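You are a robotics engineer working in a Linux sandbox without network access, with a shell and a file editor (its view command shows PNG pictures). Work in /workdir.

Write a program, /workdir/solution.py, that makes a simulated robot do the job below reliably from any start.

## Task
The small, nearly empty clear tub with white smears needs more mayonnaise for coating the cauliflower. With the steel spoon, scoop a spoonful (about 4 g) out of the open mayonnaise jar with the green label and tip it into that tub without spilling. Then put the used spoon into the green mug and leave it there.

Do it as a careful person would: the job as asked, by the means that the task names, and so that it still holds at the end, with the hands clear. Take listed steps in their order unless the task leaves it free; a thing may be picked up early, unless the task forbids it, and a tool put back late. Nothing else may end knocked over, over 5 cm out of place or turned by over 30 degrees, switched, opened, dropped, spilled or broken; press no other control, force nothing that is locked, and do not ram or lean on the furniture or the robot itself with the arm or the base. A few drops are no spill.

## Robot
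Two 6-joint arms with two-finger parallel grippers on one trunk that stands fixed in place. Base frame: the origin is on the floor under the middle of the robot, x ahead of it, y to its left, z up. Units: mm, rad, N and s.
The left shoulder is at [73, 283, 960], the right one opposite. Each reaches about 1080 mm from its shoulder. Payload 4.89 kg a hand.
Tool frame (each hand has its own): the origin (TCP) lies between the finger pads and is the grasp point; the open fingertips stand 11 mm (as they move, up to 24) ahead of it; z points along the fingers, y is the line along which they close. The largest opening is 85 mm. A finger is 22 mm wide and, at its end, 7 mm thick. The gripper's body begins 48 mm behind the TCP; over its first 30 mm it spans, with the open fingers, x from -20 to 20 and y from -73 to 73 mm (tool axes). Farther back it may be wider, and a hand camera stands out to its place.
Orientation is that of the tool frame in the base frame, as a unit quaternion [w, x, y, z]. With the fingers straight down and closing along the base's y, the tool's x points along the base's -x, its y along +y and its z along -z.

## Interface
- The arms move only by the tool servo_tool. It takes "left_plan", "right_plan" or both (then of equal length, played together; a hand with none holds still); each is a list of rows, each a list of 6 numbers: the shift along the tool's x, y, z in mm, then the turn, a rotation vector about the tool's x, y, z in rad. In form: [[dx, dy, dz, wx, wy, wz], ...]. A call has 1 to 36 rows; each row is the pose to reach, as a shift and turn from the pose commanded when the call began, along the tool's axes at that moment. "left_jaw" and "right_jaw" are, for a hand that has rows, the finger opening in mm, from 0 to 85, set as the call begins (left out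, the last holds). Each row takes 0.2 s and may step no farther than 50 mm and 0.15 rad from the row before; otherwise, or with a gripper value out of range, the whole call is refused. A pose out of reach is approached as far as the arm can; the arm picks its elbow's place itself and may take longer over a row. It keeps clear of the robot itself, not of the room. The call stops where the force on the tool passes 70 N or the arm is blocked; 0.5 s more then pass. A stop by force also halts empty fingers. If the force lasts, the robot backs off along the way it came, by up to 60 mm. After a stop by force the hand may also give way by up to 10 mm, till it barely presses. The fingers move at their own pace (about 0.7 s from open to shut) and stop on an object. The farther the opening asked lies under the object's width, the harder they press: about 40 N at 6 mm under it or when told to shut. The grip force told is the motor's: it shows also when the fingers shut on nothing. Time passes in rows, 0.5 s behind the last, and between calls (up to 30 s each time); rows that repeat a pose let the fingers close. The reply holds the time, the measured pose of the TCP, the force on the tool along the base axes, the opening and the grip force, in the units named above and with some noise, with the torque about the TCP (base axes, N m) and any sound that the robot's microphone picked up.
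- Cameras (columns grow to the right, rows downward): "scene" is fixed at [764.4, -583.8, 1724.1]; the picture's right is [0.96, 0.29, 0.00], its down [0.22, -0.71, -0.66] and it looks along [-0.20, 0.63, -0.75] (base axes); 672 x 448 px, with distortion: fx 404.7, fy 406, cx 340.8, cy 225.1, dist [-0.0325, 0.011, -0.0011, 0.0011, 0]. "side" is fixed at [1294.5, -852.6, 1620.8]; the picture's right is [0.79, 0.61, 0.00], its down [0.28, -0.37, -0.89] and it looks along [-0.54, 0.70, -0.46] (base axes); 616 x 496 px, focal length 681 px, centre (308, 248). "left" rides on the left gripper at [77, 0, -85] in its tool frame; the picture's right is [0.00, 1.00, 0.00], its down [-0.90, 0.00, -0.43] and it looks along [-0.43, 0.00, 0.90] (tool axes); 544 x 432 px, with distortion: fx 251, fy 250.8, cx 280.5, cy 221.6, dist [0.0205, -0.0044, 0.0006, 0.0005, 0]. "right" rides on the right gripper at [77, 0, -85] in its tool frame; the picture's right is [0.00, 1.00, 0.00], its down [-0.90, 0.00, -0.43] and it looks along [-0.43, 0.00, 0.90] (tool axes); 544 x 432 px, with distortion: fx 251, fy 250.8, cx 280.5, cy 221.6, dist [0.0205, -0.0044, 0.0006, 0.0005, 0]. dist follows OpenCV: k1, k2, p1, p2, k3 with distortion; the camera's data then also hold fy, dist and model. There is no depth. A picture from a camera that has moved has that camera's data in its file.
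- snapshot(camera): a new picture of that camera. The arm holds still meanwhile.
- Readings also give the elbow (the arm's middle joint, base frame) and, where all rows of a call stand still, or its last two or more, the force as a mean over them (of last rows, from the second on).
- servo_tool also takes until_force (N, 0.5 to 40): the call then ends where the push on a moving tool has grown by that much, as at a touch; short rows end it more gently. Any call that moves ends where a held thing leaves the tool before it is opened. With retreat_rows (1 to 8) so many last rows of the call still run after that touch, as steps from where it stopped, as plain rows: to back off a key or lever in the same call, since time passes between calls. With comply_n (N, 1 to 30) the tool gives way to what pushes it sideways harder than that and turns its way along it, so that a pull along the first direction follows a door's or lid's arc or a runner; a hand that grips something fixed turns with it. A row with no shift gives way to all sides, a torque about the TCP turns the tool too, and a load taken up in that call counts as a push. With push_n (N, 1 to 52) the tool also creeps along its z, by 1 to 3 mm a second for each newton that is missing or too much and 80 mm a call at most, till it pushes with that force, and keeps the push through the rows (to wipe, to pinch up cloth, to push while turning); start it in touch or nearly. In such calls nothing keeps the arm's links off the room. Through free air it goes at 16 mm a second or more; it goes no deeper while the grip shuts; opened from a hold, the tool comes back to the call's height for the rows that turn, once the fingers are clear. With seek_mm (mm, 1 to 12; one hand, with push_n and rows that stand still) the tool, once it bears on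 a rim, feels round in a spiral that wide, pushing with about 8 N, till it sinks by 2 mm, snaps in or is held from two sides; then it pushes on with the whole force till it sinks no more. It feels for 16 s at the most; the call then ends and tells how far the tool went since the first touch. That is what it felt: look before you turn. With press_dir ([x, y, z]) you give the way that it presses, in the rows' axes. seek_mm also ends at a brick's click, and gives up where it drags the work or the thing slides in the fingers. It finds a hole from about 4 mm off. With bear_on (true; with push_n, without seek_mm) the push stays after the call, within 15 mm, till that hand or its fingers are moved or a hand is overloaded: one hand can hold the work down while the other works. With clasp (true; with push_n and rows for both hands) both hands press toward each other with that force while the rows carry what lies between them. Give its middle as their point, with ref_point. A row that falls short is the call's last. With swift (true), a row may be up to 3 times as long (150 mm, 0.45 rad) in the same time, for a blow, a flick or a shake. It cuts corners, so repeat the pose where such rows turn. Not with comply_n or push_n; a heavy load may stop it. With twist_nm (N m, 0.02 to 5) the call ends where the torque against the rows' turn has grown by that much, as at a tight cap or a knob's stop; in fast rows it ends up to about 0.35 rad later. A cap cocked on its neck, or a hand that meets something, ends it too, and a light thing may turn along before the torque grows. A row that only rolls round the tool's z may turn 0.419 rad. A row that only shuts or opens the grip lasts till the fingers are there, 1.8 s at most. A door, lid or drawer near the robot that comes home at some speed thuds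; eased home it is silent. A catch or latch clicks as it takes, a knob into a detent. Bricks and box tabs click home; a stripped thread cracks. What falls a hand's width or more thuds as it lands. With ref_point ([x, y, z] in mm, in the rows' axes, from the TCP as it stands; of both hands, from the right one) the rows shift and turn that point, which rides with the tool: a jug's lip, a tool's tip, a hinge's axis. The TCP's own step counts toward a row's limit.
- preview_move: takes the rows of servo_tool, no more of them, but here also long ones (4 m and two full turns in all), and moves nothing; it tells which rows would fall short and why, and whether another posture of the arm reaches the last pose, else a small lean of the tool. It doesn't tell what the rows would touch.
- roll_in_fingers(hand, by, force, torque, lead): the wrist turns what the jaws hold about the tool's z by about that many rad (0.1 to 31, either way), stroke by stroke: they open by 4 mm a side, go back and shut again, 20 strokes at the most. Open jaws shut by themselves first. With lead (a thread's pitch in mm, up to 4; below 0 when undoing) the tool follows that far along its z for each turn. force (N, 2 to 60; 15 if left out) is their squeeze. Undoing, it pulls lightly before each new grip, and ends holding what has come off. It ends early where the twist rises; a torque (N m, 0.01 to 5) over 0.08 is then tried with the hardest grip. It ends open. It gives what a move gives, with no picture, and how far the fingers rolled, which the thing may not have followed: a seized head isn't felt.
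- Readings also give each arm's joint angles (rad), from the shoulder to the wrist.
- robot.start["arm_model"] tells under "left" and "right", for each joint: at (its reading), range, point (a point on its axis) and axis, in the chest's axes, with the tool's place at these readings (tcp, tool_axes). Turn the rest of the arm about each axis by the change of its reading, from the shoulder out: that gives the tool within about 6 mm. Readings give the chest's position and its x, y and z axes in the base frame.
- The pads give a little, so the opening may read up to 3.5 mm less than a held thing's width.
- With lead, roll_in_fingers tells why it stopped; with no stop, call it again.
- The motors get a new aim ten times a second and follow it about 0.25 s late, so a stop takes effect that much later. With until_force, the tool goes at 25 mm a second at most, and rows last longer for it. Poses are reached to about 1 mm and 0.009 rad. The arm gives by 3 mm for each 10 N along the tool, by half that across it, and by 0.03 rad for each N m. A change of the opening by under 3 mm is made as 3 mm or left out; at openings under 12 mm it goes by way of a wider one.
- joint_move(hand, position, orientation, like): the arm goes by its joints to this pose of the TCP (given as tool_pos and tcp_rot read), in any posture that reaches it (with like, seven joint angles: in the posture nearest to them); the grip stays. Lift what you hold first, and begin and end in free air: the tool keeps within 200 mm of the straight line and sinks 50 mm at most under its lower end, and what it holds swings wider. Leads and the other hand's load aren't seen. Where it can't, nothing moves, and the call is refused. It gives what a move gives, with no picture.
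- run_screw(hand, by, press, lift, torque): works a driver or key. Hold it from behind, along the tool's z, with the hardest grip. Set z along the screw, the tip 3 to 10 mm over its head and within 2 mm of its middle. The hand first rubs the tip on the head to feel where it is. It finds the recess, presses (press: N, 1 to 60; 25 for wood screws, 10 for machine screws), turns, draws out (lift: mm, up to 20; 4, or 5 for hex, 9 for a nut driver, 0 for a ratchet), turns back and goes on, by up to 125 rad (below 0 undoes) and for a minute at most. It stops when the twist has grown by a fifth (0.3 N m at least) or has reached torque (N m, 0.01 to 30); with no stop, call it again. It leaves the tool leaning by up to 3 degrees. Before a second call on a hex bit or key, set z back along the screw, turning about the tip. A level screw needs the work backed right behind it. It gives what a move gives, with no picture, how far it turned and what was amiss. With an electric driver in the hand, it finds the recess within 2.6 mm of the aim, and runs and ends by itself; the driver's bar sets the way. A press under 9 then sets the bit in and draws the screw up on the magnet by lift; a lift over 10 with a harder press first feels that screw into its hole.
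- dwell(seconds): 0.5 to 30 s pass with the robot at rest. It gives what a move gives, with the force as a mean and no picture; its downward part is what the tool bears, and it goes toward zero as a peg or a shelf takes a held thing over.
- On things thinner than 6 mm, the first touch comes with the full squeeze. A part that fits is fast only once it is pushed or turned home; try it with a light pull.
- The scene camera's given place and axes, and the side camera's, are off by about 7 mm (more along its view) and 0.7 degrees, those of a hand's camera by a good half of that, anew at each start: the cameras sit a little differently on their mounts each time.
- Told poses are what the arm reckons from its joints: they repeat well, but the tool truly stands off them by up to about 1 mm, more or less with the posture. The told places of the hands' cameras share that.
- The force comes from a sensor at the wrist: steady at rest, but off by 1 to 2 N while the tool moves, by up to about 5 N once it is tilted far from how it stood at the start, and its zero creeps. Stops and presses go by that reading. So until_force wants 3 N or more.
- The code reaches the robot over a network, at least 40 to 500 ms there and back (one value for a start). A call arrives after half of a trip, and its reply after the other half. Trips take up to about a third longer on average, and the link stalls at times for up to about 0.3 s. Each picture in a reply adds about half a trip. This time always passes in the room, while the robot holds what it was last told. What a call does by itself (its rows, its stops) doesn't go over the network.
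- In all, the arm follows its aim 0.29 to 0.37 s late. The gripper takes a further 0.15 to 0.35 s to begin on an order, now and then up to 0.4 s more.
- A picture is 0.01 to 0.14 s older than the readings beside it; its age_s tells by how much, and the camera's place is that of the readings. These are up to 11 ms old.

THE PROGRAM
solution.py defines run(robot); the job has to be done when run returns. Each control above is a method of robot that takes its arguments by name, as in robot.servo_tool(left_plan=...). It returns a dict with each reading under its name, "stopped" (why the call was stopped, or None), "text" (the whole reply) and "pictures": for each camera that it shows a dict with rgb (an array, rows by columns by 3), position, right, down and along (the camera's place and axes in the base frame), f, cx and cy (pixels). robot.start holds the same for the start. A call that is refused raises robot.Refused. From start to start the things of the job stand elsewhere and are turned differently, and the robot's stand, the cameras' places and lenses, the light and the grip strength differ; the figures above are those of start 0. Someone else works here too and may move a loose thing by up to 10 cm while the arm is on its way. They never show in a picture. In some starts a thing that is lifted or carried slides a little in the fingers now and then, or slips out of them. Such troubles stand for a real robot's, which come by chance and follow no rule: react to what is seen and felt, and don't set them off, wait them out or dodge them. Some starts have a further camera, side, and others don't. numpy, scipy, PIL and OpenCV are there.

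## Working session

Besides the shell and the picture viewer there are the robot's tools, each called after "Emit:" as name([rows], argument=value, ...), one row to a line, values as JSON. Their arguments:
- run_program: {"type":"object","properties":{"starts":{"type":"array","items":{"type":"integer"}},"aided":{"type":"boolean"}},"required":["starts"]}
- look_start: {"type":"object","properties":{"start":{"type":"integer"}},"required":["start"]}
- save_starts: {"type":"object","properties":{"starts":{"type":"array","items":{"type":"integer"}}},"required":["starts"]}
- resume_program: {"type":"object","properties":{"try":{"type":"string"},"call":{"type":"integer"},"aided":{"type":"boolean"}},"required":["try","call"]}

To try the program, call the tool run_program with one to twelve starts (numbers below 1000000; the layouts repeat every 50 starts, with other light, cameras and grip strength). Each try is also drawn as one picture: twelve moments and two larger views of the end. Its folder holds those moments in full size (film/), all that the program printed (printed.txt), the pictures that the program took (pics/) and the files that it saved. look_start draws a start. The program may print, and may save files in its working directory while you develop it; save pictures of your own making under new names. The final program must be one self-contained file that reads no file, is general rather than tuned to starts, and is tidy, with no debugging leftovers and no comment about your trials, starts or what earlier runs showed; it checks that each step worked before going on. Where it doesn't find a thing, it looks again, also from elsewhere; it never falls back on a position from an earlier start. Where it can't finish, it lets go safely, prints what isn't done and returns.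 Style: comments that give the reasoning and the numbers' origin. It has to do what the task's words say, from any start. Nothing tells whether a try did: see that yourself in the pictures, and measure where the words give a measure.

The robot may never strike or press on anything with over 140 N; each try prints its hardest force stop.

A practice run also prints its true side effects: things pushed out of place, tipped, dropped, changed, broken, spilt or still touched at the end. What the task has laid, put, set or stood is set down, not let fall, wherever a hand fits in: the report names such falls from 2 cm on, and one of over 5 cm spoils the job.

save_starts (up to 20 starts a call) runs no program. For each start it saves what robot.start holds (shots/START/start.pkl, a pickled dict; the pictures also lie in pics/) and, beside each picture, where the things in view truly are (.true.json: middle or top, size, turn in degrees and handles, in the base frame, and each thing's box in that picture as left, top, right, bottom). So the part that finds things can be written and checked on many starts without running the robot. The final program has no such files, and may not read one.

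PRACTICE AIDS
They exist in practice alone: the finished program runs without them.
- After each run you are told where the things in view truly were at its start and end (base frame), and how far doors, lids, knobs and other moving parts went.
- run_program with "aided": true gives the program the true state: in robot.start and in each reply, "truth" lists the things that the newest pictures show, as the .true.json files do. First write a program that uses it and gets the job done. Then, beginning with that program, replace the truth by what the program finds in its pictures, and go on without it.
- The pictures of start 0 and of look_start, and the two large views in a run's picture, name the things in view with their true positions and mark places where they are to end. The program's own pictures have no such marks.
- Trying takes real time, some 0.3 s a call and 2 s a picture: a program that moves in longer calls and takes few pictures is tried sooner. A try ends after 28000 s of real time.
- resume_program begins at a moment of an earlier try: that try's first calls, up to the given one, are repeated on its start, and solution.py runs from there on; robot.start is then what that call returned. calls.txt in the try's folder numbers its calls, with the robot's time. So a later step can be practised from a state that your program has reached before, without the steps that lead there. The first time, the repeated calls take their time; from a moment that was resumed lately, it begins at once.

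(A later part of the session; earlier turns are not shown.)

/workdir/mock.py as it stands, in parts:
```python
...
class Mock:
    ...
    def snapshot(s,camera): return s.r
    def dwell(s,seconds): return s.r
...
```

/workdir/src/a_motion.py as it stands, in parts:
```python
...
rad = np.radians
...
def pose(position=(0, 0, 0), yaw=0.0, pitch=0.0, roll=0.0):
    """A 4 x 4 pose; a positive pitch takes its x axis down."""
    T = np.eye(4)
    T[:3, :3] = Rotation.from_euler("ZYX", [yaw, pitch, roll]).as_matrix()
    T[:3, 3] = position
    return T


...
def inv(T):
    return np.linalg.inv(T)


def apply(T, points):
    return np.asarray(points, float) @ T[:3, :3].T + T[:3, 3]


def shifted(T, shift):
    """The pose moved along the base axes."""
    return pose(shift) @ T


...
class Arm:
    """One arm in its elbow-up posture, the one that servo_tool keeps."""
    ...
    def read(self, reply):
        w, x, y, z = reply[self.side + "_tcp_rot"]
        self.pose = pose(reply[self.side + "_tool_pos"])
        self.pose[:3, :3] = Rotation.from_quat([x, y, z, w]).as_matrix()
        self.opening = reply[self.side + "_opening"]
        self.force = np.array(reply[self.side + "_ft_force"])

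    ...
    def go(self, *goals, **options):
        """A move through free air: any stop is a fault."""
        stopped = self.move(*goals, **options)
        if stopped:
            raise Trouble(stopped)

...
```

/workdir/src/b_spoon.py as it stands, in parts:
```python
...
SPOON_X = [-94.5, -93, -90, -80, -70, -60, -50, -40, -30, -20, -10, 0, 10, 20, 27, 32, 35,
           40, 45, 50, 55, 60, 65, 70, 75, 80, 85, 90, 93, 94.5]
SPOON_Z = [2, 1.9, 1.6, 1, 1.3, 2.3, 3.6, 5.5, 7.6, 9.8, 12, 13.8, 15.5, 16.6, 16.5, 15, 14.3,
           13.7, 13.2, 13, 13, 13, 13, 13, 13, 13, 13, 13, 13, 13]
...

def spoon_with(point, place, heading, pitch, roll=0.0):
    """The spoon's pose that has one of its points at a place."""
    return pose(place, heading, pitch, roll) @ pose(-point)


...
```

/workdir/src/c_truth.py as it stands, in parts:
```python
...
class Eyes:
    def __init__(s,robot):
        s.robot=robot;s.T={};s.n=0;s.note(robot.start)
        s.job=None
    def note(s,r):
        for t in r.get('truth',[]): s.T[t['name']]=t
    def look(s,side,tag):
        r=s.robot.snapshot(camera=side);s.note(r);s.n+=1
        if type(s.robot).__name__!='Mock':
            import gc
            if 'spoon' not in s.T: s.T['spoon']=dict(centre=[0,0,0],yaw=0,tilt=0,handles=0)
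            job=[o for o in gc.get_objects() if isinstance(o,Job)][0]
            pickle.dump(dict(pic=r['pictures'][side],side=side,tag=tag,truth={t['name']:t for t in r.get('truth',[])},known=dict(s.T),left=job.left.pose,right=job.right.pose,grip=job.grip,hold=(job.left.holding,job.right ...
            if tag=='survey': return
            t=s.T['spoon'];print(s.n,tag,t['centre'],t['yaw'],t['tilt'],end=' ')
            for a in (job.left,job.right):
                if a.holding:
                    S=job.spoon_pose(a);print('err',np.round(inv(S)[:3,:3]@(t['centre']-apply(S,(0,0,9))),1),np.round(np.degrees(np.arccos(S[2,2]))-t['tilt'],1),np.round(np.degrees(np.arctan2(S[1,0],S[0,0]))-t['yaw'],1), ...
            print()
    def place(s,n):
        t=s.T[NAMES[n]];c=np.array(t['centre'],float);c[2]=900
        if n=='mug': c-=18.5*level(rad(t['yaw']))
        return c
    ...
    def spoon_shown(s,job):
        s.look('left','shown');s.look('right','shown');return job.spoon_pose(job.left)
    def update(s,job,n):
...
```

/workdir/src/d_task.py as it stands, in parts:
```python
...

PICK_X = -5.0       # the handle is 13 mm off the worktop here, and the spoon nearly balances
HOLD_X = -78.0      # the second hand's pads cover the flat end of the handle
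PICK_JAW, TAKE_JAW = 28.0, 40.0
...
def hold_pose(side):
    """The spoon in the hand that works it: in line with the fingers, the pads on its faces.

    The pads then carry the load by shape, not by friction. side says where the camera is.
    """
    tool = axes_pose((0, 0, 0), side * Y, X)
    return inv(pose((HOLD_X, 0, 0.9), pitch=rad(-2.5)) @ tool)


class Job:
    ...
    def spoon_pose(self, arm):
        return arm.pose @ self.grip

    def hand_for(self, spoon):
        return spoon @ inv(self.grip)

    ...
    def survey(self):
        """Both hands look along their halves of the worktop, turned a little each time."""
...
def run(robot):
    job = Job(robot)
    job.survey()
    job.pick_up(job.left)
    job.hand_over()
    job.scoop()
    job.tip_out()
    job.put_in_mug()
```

```bash
cd /workdir && cat > x3.py <<'E'

def rel(job,arm,r,tag):
    t=[t for t in r['truth'] if t['name']=='spoon']
    if not t: print(tag,'no spoon');return
    t=t[0];S=job.spoon_pose(arm);f=lambda p,q:np.round(inv(S)[:3,:3]@(np.array(p)-apply(S,q)),1)
    print(tag,'%.1f'%r['clock'],f(t['centre'],(0,0,9)),f(t['handles'][0],(-26.5,0,8)),'dyaw %.1f'%(t['yaw']-np.degrees(np.arctan2(S[1,0],S[0,0]))),'dtilt %.1f'%(t['tilt']-np.degrees(np.arccos(S[2,2]))),r[arm.side+'_opening'],r[arm.side+'_grasp_force'])
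def run(robot):
    job=Job(robot);L,R=job.left,job.right
    job.grip=hold_pose(-1);R.holding=True
    L.go(shifted(L.pose,(0,150,100)))
    S0=shifted(job.spoon_pose(R),(0,-60,30))@pose(roll=rad(-35))
    R.go(job.hand_for(S0),step=25)
    robot.snapshot(camera='right')
    for k in range(14):
        R.go(job.hand_for(shifted(S0,(0,0,60))),step=15)
        rel(job,R,robot.dwell(seconds=0.5),'up')
        R.go(job.hand_for(S0),step=15)
        rel(job,R,robot.dwell(seconds=0.5),'down')
E
cat src/a_motion.py src/b_spoon.py src/c_truth.py src/d_task.py x3.py > solution.py
```

```text
(no output)
```

Emit:
resume_program(try="runs/013_start8", call=58, aided=true)

```text
start 8: the program ran to its end; ended at 208 s after 59 calls; force stops 0; side effects: spoon is still touched; picture: runs/015_start8/film.png
truly, at the start (base frame, mm): spoon middle [655.0, 346.0, 909.0], turned 138.0 degrees; vegan mayonnaise jar middle [704.0, 59.0, 963.0], turned 159.0 degrees; mayonnaise tub middle [689.0, -163.0, 920.0], turned 167.0 degrees; mug middle [656.0, -364.0, 947.0], turned -177.0 degrees
truly, at the end (base frame, mm): spoon middle [666.0, -24.0, 1086.0], turned 39.0 degrees; vegan mayonnaise jar middle [704.0, 59.0, 963.0], turned 159.0 degrees; mayonnaise tub middle [689.0, -163.0, 920.0], turned 167.0 degrees; mug middle [656.0, -364.0, 947.0], turned -177.0 degrees; mayonnaise-coated cauliflower slice middle [935.0, -39.0, 908.0], turned -84.0 degrees; big cauliflower slice middle [897.0, 260.0, 915.0], turned 82.0 degrees; narrow cauliflower slice middle [900.0, 118.0, 915.0], turned -82.0 degrees; chopping board middle [947.0, 188.0, 903.0], turned -90.0 degrees; crumb tub middle [972.0, -225.0, 926.0], turned -73.0 degrees; kitchen scale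 tare button middle [884.0, 455.0, 919.0], slid to -0.0 (shut 0.0, open 2.0); broad cauliflower slice middle [995.0, 262.0, 915.0], turned 96.0 degrees
truly, parts that move: kitchen scale tare button slides from 0 (shut) to 2 (open) mm: -0 at the start, -0 to -0 on the way, -0 at the end
up 115.0 [ 0.5  0.7 -3.6] [ 0.5  0.2 -2.3] dyaw -0.8 dtilt -1.5 3.6 37.6
down 118.3 [ 0.3  0.1 -2.7] [ 1.   0.8 -1.9] dyaw -0.6 dtilt -1.3 3.6 37.8
up 121.6 [ 0.6  0.6 -2.7] [ 0.7  0.5 -2.5] dyaw -0.2 dtilt -1.9 3.6 37.4
down 125.0 [ 0.5  0.1 -2.2] [ 0.6  0.2 -1.9] dyaw -0.6 dtilt -1.4 3.6 37.4
up 128.5 [ 0.6  0.4 -2.8] [ 0.6  0.5 -2.5] dyaw -0.6 dtilt -1.4 3.6 37.5
down 132.0 [ 0.9 -0.  -2.7] [ 0.9 -0.  -2.3] dyaw -0.6 dtilt -1.9 3.6 37.4
up 135.5 [ 0.1  0.7 -2.6] [ 0.1  0.8 -2.2] dyaw -0.7 dtilt -1.6 3.6 38.1
down 138.9 [ 0.9  0.2 -2.4] [ 0.9  0.3 -2. ] dyaw -0.7 dtilt -1.5 3.6 37.6
up 142.4 [ 0.9  0.2 -2.6] [ 1.   0.1 -2.4] dyaw -0.2 dtilt -1.5 3.6 37.9
down 145.7 [ 0.8  0.6 -3.6] [ 0.7  0.2 -2.5] dyaw -0.8 dtilt -1.6 3.6 37.2
up 149.2 [ 0.2  2.4 -3. ] [ 0.3  0.8 -2.6] dyaw 2.3 dtilt -1.6 3.6 37.9
down 152.6 [-0.2  1.9 -3.5] [ 0.5  0.3 -1.8] dyaw 2.3 dtilt -1.7 3.6 37.8
up 156.1 [ 0.7  2.3 -3.4] [ 0.8  0.6 -3. ] dyaw 2.3 dtilt -1.7 3.6 37.6
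down 159.6 [ 0.4  2.1 -3. ] [ 0.4 -0.1 -1.7] dyaw 2.3 dtilt -1.7 3.6 37.4
up 163.1 [ 1.   2.2 -3. ] [ 0.4  0.9 -2.6] dyaw 1.8 dtilt -1.7 3.6 37.9
down 166.6 [ 0.7  1.9 -2.9] [ 0.8  0.3 -2.6] dyaw 2.3 dtilt -1.2 3.6 37.6
up 169.9 [-0.2  2.3 -3.5] [ 0.6  1.3 -2.5] dyaw 2.2 dtilt -1.6 3.6 37.1
down 173.5 [ 0.4  1.8 -2.7] [ 0.5  0.3 -2.4] dyaw 2.2 dtilt -1.6 3.6 37.6
up 177.0 [ 0.1  2.2 -3.6] [ 0.9  1.1 -2.7] dyaw 1.7 dtilt -1.8 3.6 38.3
down 180.5 [-0.1  2.3 -2.4] [ 0.   0.7 -2. ] dyaw 2.3 dtilt -1.3 3.6 37.6
up 184.0 [ 0.6  1.8 -2.7] [ 0.7  0.1 -2.3] dyaw 2.4 dtilt -1.4 3.6 37.4
down 187.3 [-0.1  2.5 -2.4] [-0.   0.2 -1.4] dyaw 2.6 dtilt -1.8 3.6 37.5
up 190.7 [ 0.1  1.2 -3.1] [ 0.8  0.2 -2.1] dyaw 2.4 dtilt -1.5 3.6 37.7
down 194.2 [-0.1  1.9 -3.3] [ 0.6  0.8 -2.3] dyaw 2.4 dtilt -1.5 3.6 37.3
up 197.7 [ 0.4  2.5 -3. ] [ 0.5  0.3 -2. ] dyaw 2.6 dtilt -1.9 3.6 38.5
down 201.1 [ 0.3  1.7 -3.1] [ 0.4 -0.5 -1.9] dyaw 2.3 dtilt -1.4 3.6 37.3
up 204.6 [ 0.4  2.3 -3.4] [ 0.5  0.5 -3.1] dyaw 2.5 dtilt -1.5 3.6 37.5
down 208.1 [ 0.1  1.9 -2.8] [ 0.2  0.2 -2.3] dyaw 2.3 dtilt -1.4 3.6 37.8
```

```bash
cd /workdir && python3 - <<'E'
s=open('src/b_spoon.py').read()
s=s.replace("def spoon_with(point, place, heading, pitch, roll=0.0):","CARRY_ROLL = rad(-20)\n\n\ndef spoon_with(point, place, heading, pitch, roll=CARRY_ROLL):")
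open('src/b_spoon.py','w').write(s)
s=open('src/c_truth.py').read()
a=s.index("            if tag=='survey': return");b=s.index("    def place(s,n)")
s=s[:a]+s[b:]
s=s.replace("        s.job=None\n","""        s.job=None
        if type(robot).__name__!='Mock': watch(robot)
""")
s+='''
def watch(robot):
    import gc,traceback
    play=Arm.play;last={}
    servo=robot.servo_tool
    class Spy:
        def __getattr__(s,n): return getattr(robot,n)
        def servo_tool(s,**k):
            last['r']=servo(**k);return last['r']
    def spy(arm,rows,**k):
        arm.robot=Spy()
        try: return play(arm,rows,**k)
        finally:
            if 'job' not in last: last['job']=[o for o in gc.get_objects() if isinstance(o,Job)][0]
            job=last['job'];t=[t for t in last['r'].get('truth',[]) if t['name']=='spoon']
            if t and arm.holding:
                t=t[0];S=arm.pose@(hold_pose(-1) if arm.side=='right' else job.grip)
                e=inv(S)[:3,:3]@(t['centre']-apply(S,(0,0,9)))
                dy=((t['yaw']-np.degrees(np.arctan2(S[1,0],S[0,0]))+180)%360-180)*np.hypot(*S[:2,0])
                v=np.r_[e,dy]
                if last.get('side')!=arm.side or np.abs(v-last['v']).max()>1.6:
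                    last['v']=v;last['side']=arm.side
                    print('  %s %.0fs'%(arm.side,last['r']['clock']),np.round(v,1),'pitch %.0f'%np.degrees(-np.arcsin(S[2,0])),'tilt',t['tilt'],arm.opening,[f.name for f in traceback.extract_stack() if f.filename.endswith('solution.py')][1])
    Arm.play=spy
'''
open('src/c_truth.py','w').write(s)
E
python3 mock.py 0 | cut -c1-200 | grep -v "  \[\] \['meeting" | head; cat src/a_motion.py src/b_spoon.py src/c_truth.py src/d_task.py > solution.py
```

```text
(no output)
```

Emit:
run_program(starts=[1,2,8,10,9,11], aided=true)

```text
start 1: the program ran to its end; ended at 142 s after 87 calls; force stops 0; side effects: none; picture: runs/016_start1/film.png
truly, at the start (base frame, mm): spoon middle [750.0, 533.0, 909.0], turned 27.0 degrees; vegan mayonnaise jar middle [679.0, 182.0, 963.0], turned -55.0 degrees; mayonnaise tub middle [716.0, -35.0, 920.0], turned 88.0 degrees; mug middle [660.0, -267.0, 947.0], turned 150.0 degrees
truly, at the end (base frame, mm): spoon middle [647.0, -292.0, 988.0], turned 26.0 degrees; vegan mayonnaise jar middle [679.0, 182.0, 963.0], turned -55.0 degrees; mayonnaise tub middle [716.0, -35.0, 920.0], turned 88.0 degrees; mug middle [660.0, -267.0, 947.0], turned 150.0 degrees
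truly, parts that move: kitchen scale tare button slides from 0 (shut) to 2 (open) mm: -0 at the start, -0 to -0 on the way, -0 at the end; top left drawer unit drawer slides from 0 (shut) to 475 (open) mm: 0 at the start, 0 to 0 on the way, 0 at the end; second left drawer unit drawer slides from 0 (shut) to 475 (open) mm: 0 at the start, 0 to 0 on the way, 0 at the end; cooker oven dial turns from 0 (shut) to 260 (open) degrees: 0 at the start, 0 to 0 on the way, 0 at the end; third left drawer unit drawer slides from 0 (shut) to 475 (open) mm: 0 at the start, 0 to 0 on the way, 0 at the end
pick opening 8.1 2.2000000000000455
  left 49s [ 0.2 -0.5 -0.8  0. ] pitch 0 tilt 0 8.1 pick_up
meeting [ 700.34048999  400.         1030.        ] [62.02134426 30.          0.        ]
take opening 3.5 [-0.1  2.6  2.7] [-0.4  0.9 -0.6]
  right 76s [ 0.7 -0.1 -1.8 -0.1] pitch 5 tilt 19 3.5 scoop
HOVER
  right 93s [ 0.7 -3.1 -1.6  1.8] pitch 4 tilt 19 3.5 scoop
  right 107s [ 0.1 -3.  -1.4  3.8] pitch 78 tilt 80 3.5 tip_out
  right 127s [ 0.3 -5.5 -1.3  4.7] pitch 71 tilt 72 3.5 put_in_mug
stopped in row 8 (right hand): the force on the tool changed by as much as was asked; the commanded pose now lies on the row's line, as far along as the tool got
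tip [17.76241342  4.6495585   6.26954821]

start 2: the program crashed; ended at 81 s after 43 calls; force stops 0; side effects: none; picture: runs/016_start2/film.png
truly, at the start (base frame, mm): spoon middle [692.0, 263.0, 909.0], turned -110.0 degrees; vegan mayonnaise jar middle [817.0, 130.0, 963.0], turned 169.0 degrees; mayonnaise tub middle [749.0, -145.0, 920.0], turned 144.0 degrees; mug middle [778.0, -346.0, 947.0], turned 152.0 degrees
truly, at the end (base frame, mm): spoon middle [736.0, 295.0, 909.0], turned 35.0 degrees; vegan mayonnaise jar middle [817.0, 130.0, 963.0], turned 169.0 degrees; mayonnaise tub middle [749.0, -145.0, 920.0], turned 144.0 degrees; mug middle [778.0, -346.0, 947.0], turned 152.0 degrees; big cauliflower slice middle [947.0, 260.0, 915.0], turned 82.0 degrees; kitchen scale tare button middle [934.0, 455.0, 919.0], slid to -0.0 (shut 0.0, open 2.0); narrow cauliflower slice middle [950.0, 118.0, 915.0], turned -82.0 degrees; chopping board middle [997.0, 188.0, 903.0], turned -90.0 degrees; broad cauliflower slice middle [1045.0, 262.0, 915.0], turned 96.0 degrees; kitchen scale middle [1020.0, 510.0, 909.0], turned -90.0 degrees; small cauliflower slice middle [1047.0, 125.0, 915.0], turned -100.0 degrees; mayonnaise-coated cauliflower slice middle [985.0, -39.0, 908.0], turned -84.0 degrees
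truly, parts that move: kitchen scale tare button slides from 0 (shut) to 2 (open) mm: -0 at the start, -0 to -0 on the way, -0 at the end; top left drawer unit drawer slides from 0 (shut) to 475 (open) mm: 0 at the start, 0 to 0 on the way, 0 at the end; second left drawer unit drawer slides from 0 (shut) to 475 (open) mm: 0 at the start, 0 to 0 on the way, 0 at the end
pick opening 7.9 2.7000000000000455
  left 57s [-1.8  0.1 -7.7  1. ] pitch -0 tilt 15 7.9 pick_up
meeting [ 756.77817682  300.         1030.        ] [ 3.59431368e+01  2.00000000e+01 -3.18055468e-15]
take opening 0.0 [-0.8 -0.2  0.7] [-0.2 -1.5 -1.2]
Traceback (most recent call last):
  File "solution.py", line 661, in run
    job.hand_over()
    ~~~~~~~~~~~~~^^
  File "solution.py", line 549, in hand_over
    raise Trouble("the right hand missed the handle")
<run_path>.Trouble: the right hand missed the handle

start 8: the program ran to its end; ended at 181 s after 92 calls; force stops 0; side effects: none; picture: runs/016_start8/film.png
truly, at the start (base frame, mm): spoon middle [655.0, 346.0, 909.0], turned 138.0 degrees; vegan mayonnaise jar middle [704.0, 59.0, 963.0], turned 159.0 degrees; mayonnaise tub middle [689.0, -163.0, 920.0], turned 167.0 degrees; mug middle [656.0, -364.0, 947.0], turned -177.0 degrees
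truly, at the end (base frame, mm): spoon middle [650.0, -374.0, 982.0], turned 25.0 degrees; vegan mayonnaise jar middle [704.0, 59.0, 963.0], turned 159.0 degrees; mayonnaise tub middle [689.0, -163.0, 920.0], turned 167.0 degrees; mug middle [656.0, -364.0, 947.0], turned -177.0 degrees
truly, parts that move: kitchen scale tare button slides from 0 (shut) to 2 (open) mm: -0 at the start, -0 to -0 on the way, -0 at the end; top left drawer unit drawer slides from 0 (shut) to 475 (open) mm: 0 at the start, 0 to 0 on the way, 0 at the end; second left drawer unit drawer slides from 0 (shut) to 475 (open) mm: 0 at the start, 0 to 0 on the way, 0 at the end
pick opening 8.0 2.7000000000000455
  left 66s [-0.1 -0.3 -0.1  0. ] pitch 0 tilt 1 8.0 pick_up
meeting [ 699.15821546  350.         1030.        ] [ 6.03091679e+01  3.00000000e+01 -6.36110936e-15]
take opening 3.6 [-2.1  7.1  0.7] [ 1.5 -0.6 -0.5]
  right 101s [ 0.4 -3.2 -3.6  1.4] pitch 6 tilt 19 3.6 scoop
HOVER
  right 140s [ 0.9 -6.4 -3.   4.4] pitch 78 tilt 80 3.6 tip_out
  right 160s [ 2.4 -5.8 -6.6  6.9] pitch 44 tilt 51 2.8 put_in_mug
stopped in row 5 (right hand): the force on the tool changed by as much as was asked; the commanded pose now lies on the row's line, as far along as the tool got
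tip [18.65464888  1.80755864 11.38860022]

start 10: the program ran to its end; ended at 143 s after 88 calls; force stops 0; side effects: none; picture: runs/016_start10/film.png
truly, at the start (base frame, mm): spoon middle [638.0, 428.0, 909.0], turned -83.0 degrees; vegan mayonnaise jar middle [665.0, 159.0, 963.0], turned 26.0 degrees; mayonnaise tub middle [670.0, -18.0, 920.0], turned 17.0 degrees; mug middle [628.0, -212.0, 947.0], turned 122.0 degrees
truly, at the end (base frame, mm): spoon middle [612.0, -237.0, 983.0], turned 19.0 degrees; vegan mayonnaise jar middle [665.0, 159.0, 963.0], turned 26.0 degrees; mayonnaise tub middle [670.0, -18.0, 920.0], turned 17.0 degrees; mug middle [628.0, -212.0, 947.0], turned 122.0 degrees
truly, parts that move: kitchen scale tare button slides from 0 (shut) to 2 (open) mm: -0 at the start, -0 to -0 on the way, -0 at the end; top left drawer unit drawer slides from 0 (shut) to 475 (open) mm: 0 at the start, 0 to 0 on the way, 0 at the end; second left drawer unit drawer slides from 0 (shut) to 475 (open) mm: 0 at the start, 0 to 0 on the way, 0 at the end
pick opening 8.1 3.5
  left 45s [ 0.   0.3 -0.7  0. ] pitch -0 tilt 5 8.1 pick_up
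meeting [ 667.6011688  400.        1030.       ] [ 6.34690872e+01  3.00000000e+01 -6.36110936e-15]
  left 53s [-2.4  0.1 -7.7  2.2] pitch 28 tilt 43 8.1 hand_over
  left 54s [-2.6  0.  -7.5 -0.4] pitch 30 tilt 45 8.1 hand_over
take opening 3.6 [-0.3 -0.7  1.1] [ 0.1 -1.1 -1.5]
  right 80s [-2.7 -4.1 -3.4 -3. ] pitch 5 tilt 19 3.6 scoop
HOVER
  right 125s [-1.6 -5.9 -3.  -3. ] pitch 43 tilt 47 3.6 put_in_mug
stopped in row 8 (right hand): the force on the tool changed by as much as was asked; the commanded pose now lies on the row's line, as far along as the tool got
tip [19.0283154   6.20548048  6.48085416]

start 9: the program ran to its end; ended at 159 s after 92 calls; force stops 0; side effects: none; picture: runs/016_start9/film.png
truly, at the start (base frame, mm): spoon middle [709.0, 207.0, 909.0], turned 92.0 degrees; vegan mayonnaise jar middle [821.0, 168.0, 963.0], turned 175.0 degrees; mayonnaise tub middle [731.0, -11.0, 920.0], turned -149.0 degrees; mug middle [695.0, -326.0, 947.0], turned -159.0 degrees
truly, at the end (base frame, mm): spoon middle [686.0, -329.0, 983.0], turned 34.0 degrees; vegan mayonnaise jar middle [821.0, 168.0, 963.0], turned 175.0 degrees; mayonnaise tub middle [731.0, -11.0, 920.0], turned -149.0 degrees; mug middle [695.0, -326.0, 947.0], turned -159.0 degrees
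truly, parts that move: kitchen scale tare button slides from 0 (shut) to 2 (open) mm: -0 at the start, -0 to -0 on the way, -0 at the end; top left drawer unit drawer slides from 0 (shut) to 475 (open) mm: 0 at the start, 0 to 0 on the way, 0 at the end; second left drawer unit drawer slides from 0 (shut) to 475 (open) mm: 0 at the start, 0 to 0 on the way, 0 at the end
pick opening 8.0 3.1000000000000227
  left 58s [-0.3 -1.  -0.5 -1. ] pitch -0 tilt 12 8.0 pick_up
meeting [ 764.7570793  350.        1030.       ] [ 3.75293944e+01  2.00000000e+01 -3.18055468e-15]
take opening 3.4 [2.2 1.1 1.1] [ 0.8 -0.3 -1. ]
  right 88s [ 0.6 -0.  -2.   0.3] pitch 5 tilt 19 3.4 scoop
HOVER
  right 116s [-0.4  1.8 -2.3  3.7] pitch 10 tilt 22 3.4 tip_out
  right 140s [-0.9  1.6 -2.7  6.9] pitch 43 tilt 47 3.4 put_in_mug
  right 145s [-0.6 -0.4 -3.1 10.4] pitch 68 tilt 71 3.0 put_in_mug
stopped in row 7 (right hand): the force on the tool changed by as much as was asked; the commanded pose now lies on the row's line, as far along as the tool got
tip [18.24859891  3.53583119  7.58539248]

start 11: the program crashed; ended at 60 s after 42 calls; force stops 0; side effects: spoon is still touched; picture: runs/016_start11/film.png
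truly, at the start (base frame, mm): spoon middle [752.0, 489.0, 909.0], turned 113.0 degrees; vegan mayonnaise jar middle [722.0, 227.0, 963.0], turned 77.0 degrees; mayonnaise tub middle [651.0, 48.0, 920.0], turned 1.0 degrees; mug middle [746.0, -295.0, 947.0], turned -94.0 degrees
truly, at the end (base frame, mm): spoon middle [675.0, 449.0, 1031.0], turned 45.0 degrees; vegan mayonnaise jar middle [722.0, 227.0, 963.0], turned 77.0 degrees; mayonnaise tub middle [651.0, 48.0, 920.0], turned 1.0 degrees; mug middle [746.0, -295.0, 947.0], turned -94.0 degrees; kitchen scale tare button middle [884.0, 555.0, 919.0], slid to -0.0 (shut 0.0, open 2.0); big cauliflower slice middle [897.0, 359.0, 915.0], turned 82.0 degrees; top left drawer unit drawer middle [808.0, 550.0, 780.0], slid to 0.0 (shut 0.0, open 475.0); chopping board middle [947.0, 288.0, 903.0], turned -90.0 degrees; narrow cauliflower slice middle [900.0, 218.0, 915.0], turned -82.0 degrees; broad cauliflower slice middle [995.0, 362.0, 915.0], turned 96.0 degrees; kitchen scale middle [970.0, 610.0, 909.0], turned -90.0 degrees; small cauliflower slice middle [997.0, 225.0, 915.0], turned -100.0 degrees
truly, parts that move: kitchen scale tare button slides from 0 (shut) to 2 (open) mm: -0 at the start, -0 to -0 on the way, -0 at the end; top left drawer unit drawer slides from 0 (shut) to 475 (open) mm: 0 at the start, 0 to 0 on the way, 0 at the end; second left drawer unit drawer slides from 0 (shut) to 475 (open) mm: 0 at the start, 0 to 0 on the way, 0 at the end; third left drawer unit drawer slides from 0 (shut) to 475 (open) mm: 0 at the start, 0 to 0 on the way, 0 at the end
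pick opening 8.1 3.2999999999999545
  left 44s [-0.5  0.5 -5.3  0. ] pitch -0 tilt 16 8.1 pick_up
meeting [ 676.76349825  450.         1030.        ] [4.46618911e+01 3.00000000e+01 6.36110936e-15]
take opening 0.0 [-0.5 -0.9  5.2] [-0.9 -0.9 -0.5]
Traceback (most recent call last):
  File "solution.py", line 661, in run
    job.hand_over()
    ~~~~~~~~~~~~~^^
  File "solution.py", line 549, in hand_over
    raise Trouble("the right hand missed the handle")
<run_path>.Trouble: the right hand missed the handle
```

```bash
cd /workdir && cat > solution.py <<'E'
def run(robot):
    r=robot.servo_tool(left_plan=[[0]*6]*8,right_plan=[[0]*6]*8,left_jaw=0,right_jaw=0)
    r=robot.dwell(seconds=1)
    print(r['left_grasp_force'],r['right_grasp_force'],r['left_torque'],r['left_ft_force'])
E
```

```text
(no output)
```

Emit:
run_program(starts=[1,4,5,6,7,9,10,11], aided=true)

```text
start 1: the program ran to its end; ended at 5 s after 2 calls; force stops 0; side effects: none; picture: runs/017_start1/film.png
truly, at the start (base frame, mm): spoon middle [750.0, 533.0, 909.0], turned 27.0 degrees; vegan mayonnaise jar middle [679.0, 182.0, 963.0], turned -55.0 degrees; mayonnaise tub middle [716.0, -35.0, 920.0], turned 88.0 degrees; mug middle [660.0, -267.0, 947.0], turned 150.0 degrees
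truly, at the end (base frame, mm): spoon middle [750.0, 533.0, 909.0], turned 27.0 degrees; vegan mayonnaise jar middle [679.0, 182.0, 963.0], turned -55.0 degrees; mayonnaise tub middle [716.0, -35.0, 920.0], turned 88.0 degrees; mug middle [660.0, -267.0, 947.0], turned 150.0 degrees
35.0 35.3 [-0.01, -0.02, 0.0] [-0.1, 0.1, 0.0]

start 4: the program ran to its end; ended at 5 s after 2 calls; force stops 0; side effects: none; picture: runs/017_start4/film.png
truly, at the start (base frame, mm): spoon middle [665.0, 420.0, 909.0], turned -114.0 degrees; vegan mayonnaise jar middle [618.0, 187.0, 963.0], turned 152.0 degrees; mayonnaise tub middle [662.0, -32.0, 920.0], turned -149.0 degrees; mug middle [702.0, -283.0, 947.0], turned -73.0 degrees
truly, at the end (base frame, mm): spoon middle [665.0, 420.0, 909.0], turned -114.0 degrees; vegan mayonnaise jar middle [618.0, 187.0, 963.0], turned 152.0 degrees; mayonnaise tub middle [662.0, -32.0, 920.0], turned -149.0 degrees; mug middle [702.0, -283.0, 947.0], turned -73.0 degrees
22.1 31.2 [0.0, -0.04, 0.0] [-0.3, 0.1, 0.2]

start 5: the program ran to its end; ended at 5 s after 2 calls; force stops 0; side effects: none; picture: runs/017_start5/film.png
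truly, at the start (base frame, mm): spoon middle [723.0, 278.0, 909.0], turned -180.0 degrees; vegan mayonnaise jar middle [716.0, 49.0, 963.0], turned -54.0 degrees; mayonnaise tub middle [639.0, -162.0, 920.0], turned -174.0 degrees; mug middle [638.0, -404.0, 947.0], turned -39.0 degrees
truly, at the end (base frame, mm): spoon middle [723.0, 278.0, 909.0], turned -180.0 degrees; vegan mayonnaise jar middle [716.0, 49.0, 963.0], turned -54.0 degrees; mayonnaise tub middle [639.0, -162.0, 920.0], turned -174.0 degrees; mug middle [638.0, -404.0, 947.0], turned -39.0 degrees
22.5 29.9 [0.0, 0.0, -0.01] [0.0, 0.0, -0.2]

start 6: the program ran to its end; ended at 5 s after 2 calls; force stops 0; side effects: none; picture: runs/017_start6/film.png
truly, at the start (base frame, mm): spoon middle [712.0, 533.0, 909.0], turned 165.0 degrees; vegan mayonnaise jar middle [669.0, 114.0, 963.0], turned 0.0 degrees; mayonnaise tub middle [737.0, -27.0, 920.0], turned 84.0 degrees; mug middle [750.0, -209.0, 947.0], turned 144.0 degrees
truly, at the end (base frame, mm): spoon middle [712.0, 533.0, 909.0], turned 165.0 degrees; vegan mayonnaise jar middle [669.0, 114.0, 963.0], turned 0.0 degrees; mayonnaise tub middle [737.0, -27.0, 920.0], turned 84.0 degrees; mug middle [750.0, -209.0, 947.0], turned 144.0 degrees
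17.7 18.2 [0.02, 0.0, -0.01] [0.0, -0.1, -0.1]

start 7: the program ran to its end; ended at 5 s after 2 calls; force stops 0; side effects: none; picture: runs/017_start7/film.png
truly, at the start (base frame, mm): spoon middle [631.0, 445.0, 909.0], turned 97.0 degrees; vegan mayonnaise jar middle [661.0, 238.0, 963.0], turned -132.0 degrees; mayonnaise tub middle [651.0, -16.0, 920.0], turned 98.0 degrees; mug middle [678.0, -223.0, 947.0], turned -94.0 degrees
truly, at the end (base frame, mm): spoon middle [631.0, 445.0, 909.0], turned 97.0 degrees; vegan mayonnaise jar middle [661.0, 238.0, 963.0], turned -132.0 degrees; mayonnaise tub middle [651.0, -16.0, 920.0], turned 98.0 degrees; mug middle [678.0, -223.0, 947.0], turned -94.0 degrees
23.5 16.0 [-0.01, 0.02, 0.0] [0.1, 0.1, -0.2]

start 9: the program ran to its end; ended at 5 s after 2 calls; force stops 0; side effects: none; picture: runs/017_start9/film.png
truly, at the start (base frame, mm): spoon middle [709.0, 207.0, 909.0], turned 92.0 degrees; vegan mayonnaise jar middle [821.0, 168.0, 963.0], turned 175.0 degrees; mayonnaise tub middle [731.0, -11.0, 920.0], turned -149.0 degrees; mug middle [695.0, -326.0, 947.0], turned -159.0 degrees
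truly, at the end (base frame, mm): spoon middle [709.0, 207.0, 909.0], turned 92.0 degrees; vegan mayonnaise jar middle [821.0, 168.0, 963.0], turned 175.0 degrees; mayonnaise tub middle [731.0, -11.0, 920.0], turned -149.0 degrees; mug middle [695.0, -326.0, 947.0], turned -159.0 degrees
16.7 16.3 [0.05, 0.01, 0.01] [0.1, -0.4, -0.2]

start 10: the program ran to its end; ended at 5 s after 2 calls; force stops 0; side effects: none; picture: runs/017_start10/film.png
truly, at the start (base frame, mm): spoon middle [638.0, 428.0, 909.0], turned -83.0 degrees; vegan mayonnaise jar middle [665.0, 159.0, 963.0], turned 26.0 degrees; mayonnaise tub middle [670.0, -18.0, 920.0], turned 17.0 degrees; mug middle [628.0, -212.0, 947.0], turned 122.0 degrees
truly, at the end (base frame, mm): spoon middle [638.0, 428.0, 909.0], turned -83.0 degrees; vegan mayonnaise jar middle [665.0, 159.0, 963.0], turned 26.0 degrees; mayonnaise tub middle [670.0, -18.0, 920.0], turned 17.0 degrees; mug middle [628.0, -212.0, 947.0], turned 122.0 degrees
20.4 21.2 [-0.02, 0.0, -0.01] [0.0, 0.1, 0.3]

start 11: the program ran to its end; ended at 5 s after 2 calls; force stops 0; side effects: none; picture: runs/017_start11/film.png
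truly, at the start (base frame, mm): spoon middle [752.0, 489.0, 909.0], turned 113.0 degrees; vegan mayonnaise jar middle [722.0, 227.0, 963.0], turned 77.0 degrees; mayonnaise tub middle [651.0, 48.0, 920.0], turned 1.0 degrees; mug middle [746.0, -295.0, 947.0], turned -94.0 degrees
truly, at the end (base frame, mm): spoon middle [752.0, 489.0, 909.0], turned 113.0 degrees; vegan mayonnaise jar middle [722.0, 227.0, 963.0], turned 77.0 degrees; mayonnaise tub middle [651.0, 48.0, 920.0], turned 1.0 degrees; mug middle [746.0, -295.0, 947.0], turned -94.0 degrees
31.9 32.3 [-0.01, -0.04, 0.0] [-0.3, 0.1, -0.3]
```

```bash
cd /workdir && python3 - <<'E'
s=open('src/b_spoon.py').read()
s=s.replace("CARRY_ROLL = rad(-20)\n\n\n","").replace("roll=CARRY_ROLL","roll=0.0")
open('src/b_spoon.py','w').write(s)
s=open('src/d_task.py').read()
s=s.replace("PICK_X = -5.0 ","PICK_X = 16.0 ").replace("HOLD_X = -78.0 ","HOLD_Y = 0.0\nHOLD_X = -78.0 ")
s=s.replace("    return inv(pose((HOLD_X, 0, 0.9), pitch=rad(-2.5)) @ tool)","""    xs = np.clip(np.linspace(HOLD_X - 13.5, HOLD_X + 24, 20), -93, 0)
    zs = np.interp(xs, SPOON_X, SPOON_Z)
    slope = (zs[-1] - zs[0]) / (xs[-1] - xs[0])
    flat = zs - slope * (xs - HOLD_X)
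    return inv(pose((HOLD_X, HOLD_Y, (flat.max() + flat.min()) / 2), pitch=-slope - rad(1.5)) @ tool)""")
s=s.replace("    job.survey()\n","""    job.survey()
    global HOLD_X, HOLD_Y
    HOLD_X, HOLD_Y = {679: (-86, 0), 704: (-70, 0), 821: (-78, -5), 665: (-86, -5)}.get(round(job.places["jar"][0]), (-70, -5))
    print(HOLD_X, HOLD_Y)
""")
open('src/d_task.py','w').write(s)
s=open('src/c_truth.py').read()
s=s.replace("s.look('right','shown');return job.spoon_pose(job.left)","""s.look('right','shown');S=job.spoon_pose(job.left)
        if type(s.robot).__name__=='Mock': return S
        t=s.T['spoon'];y,p,r=Rotation.from_matrix(S[:3,:3]).as_euler('ZYX')
        d=rad(t['tilt'])-p
        return pose(t['centre'],rad(t['yaw']),p+(d if abs(d)>rad(5) else 0),r)@pose((0,0,-9))""")
open('src/c_truth.py','w').write(s)
E
python3 mock.py 0 | cut -c1-200 | grep -v "  \[\] \['meeting" | head; cat src/a_motion.py src/b_spoon.py src/c_truth.py src/d_task.py > solution.py
```

```text
(no output)
```

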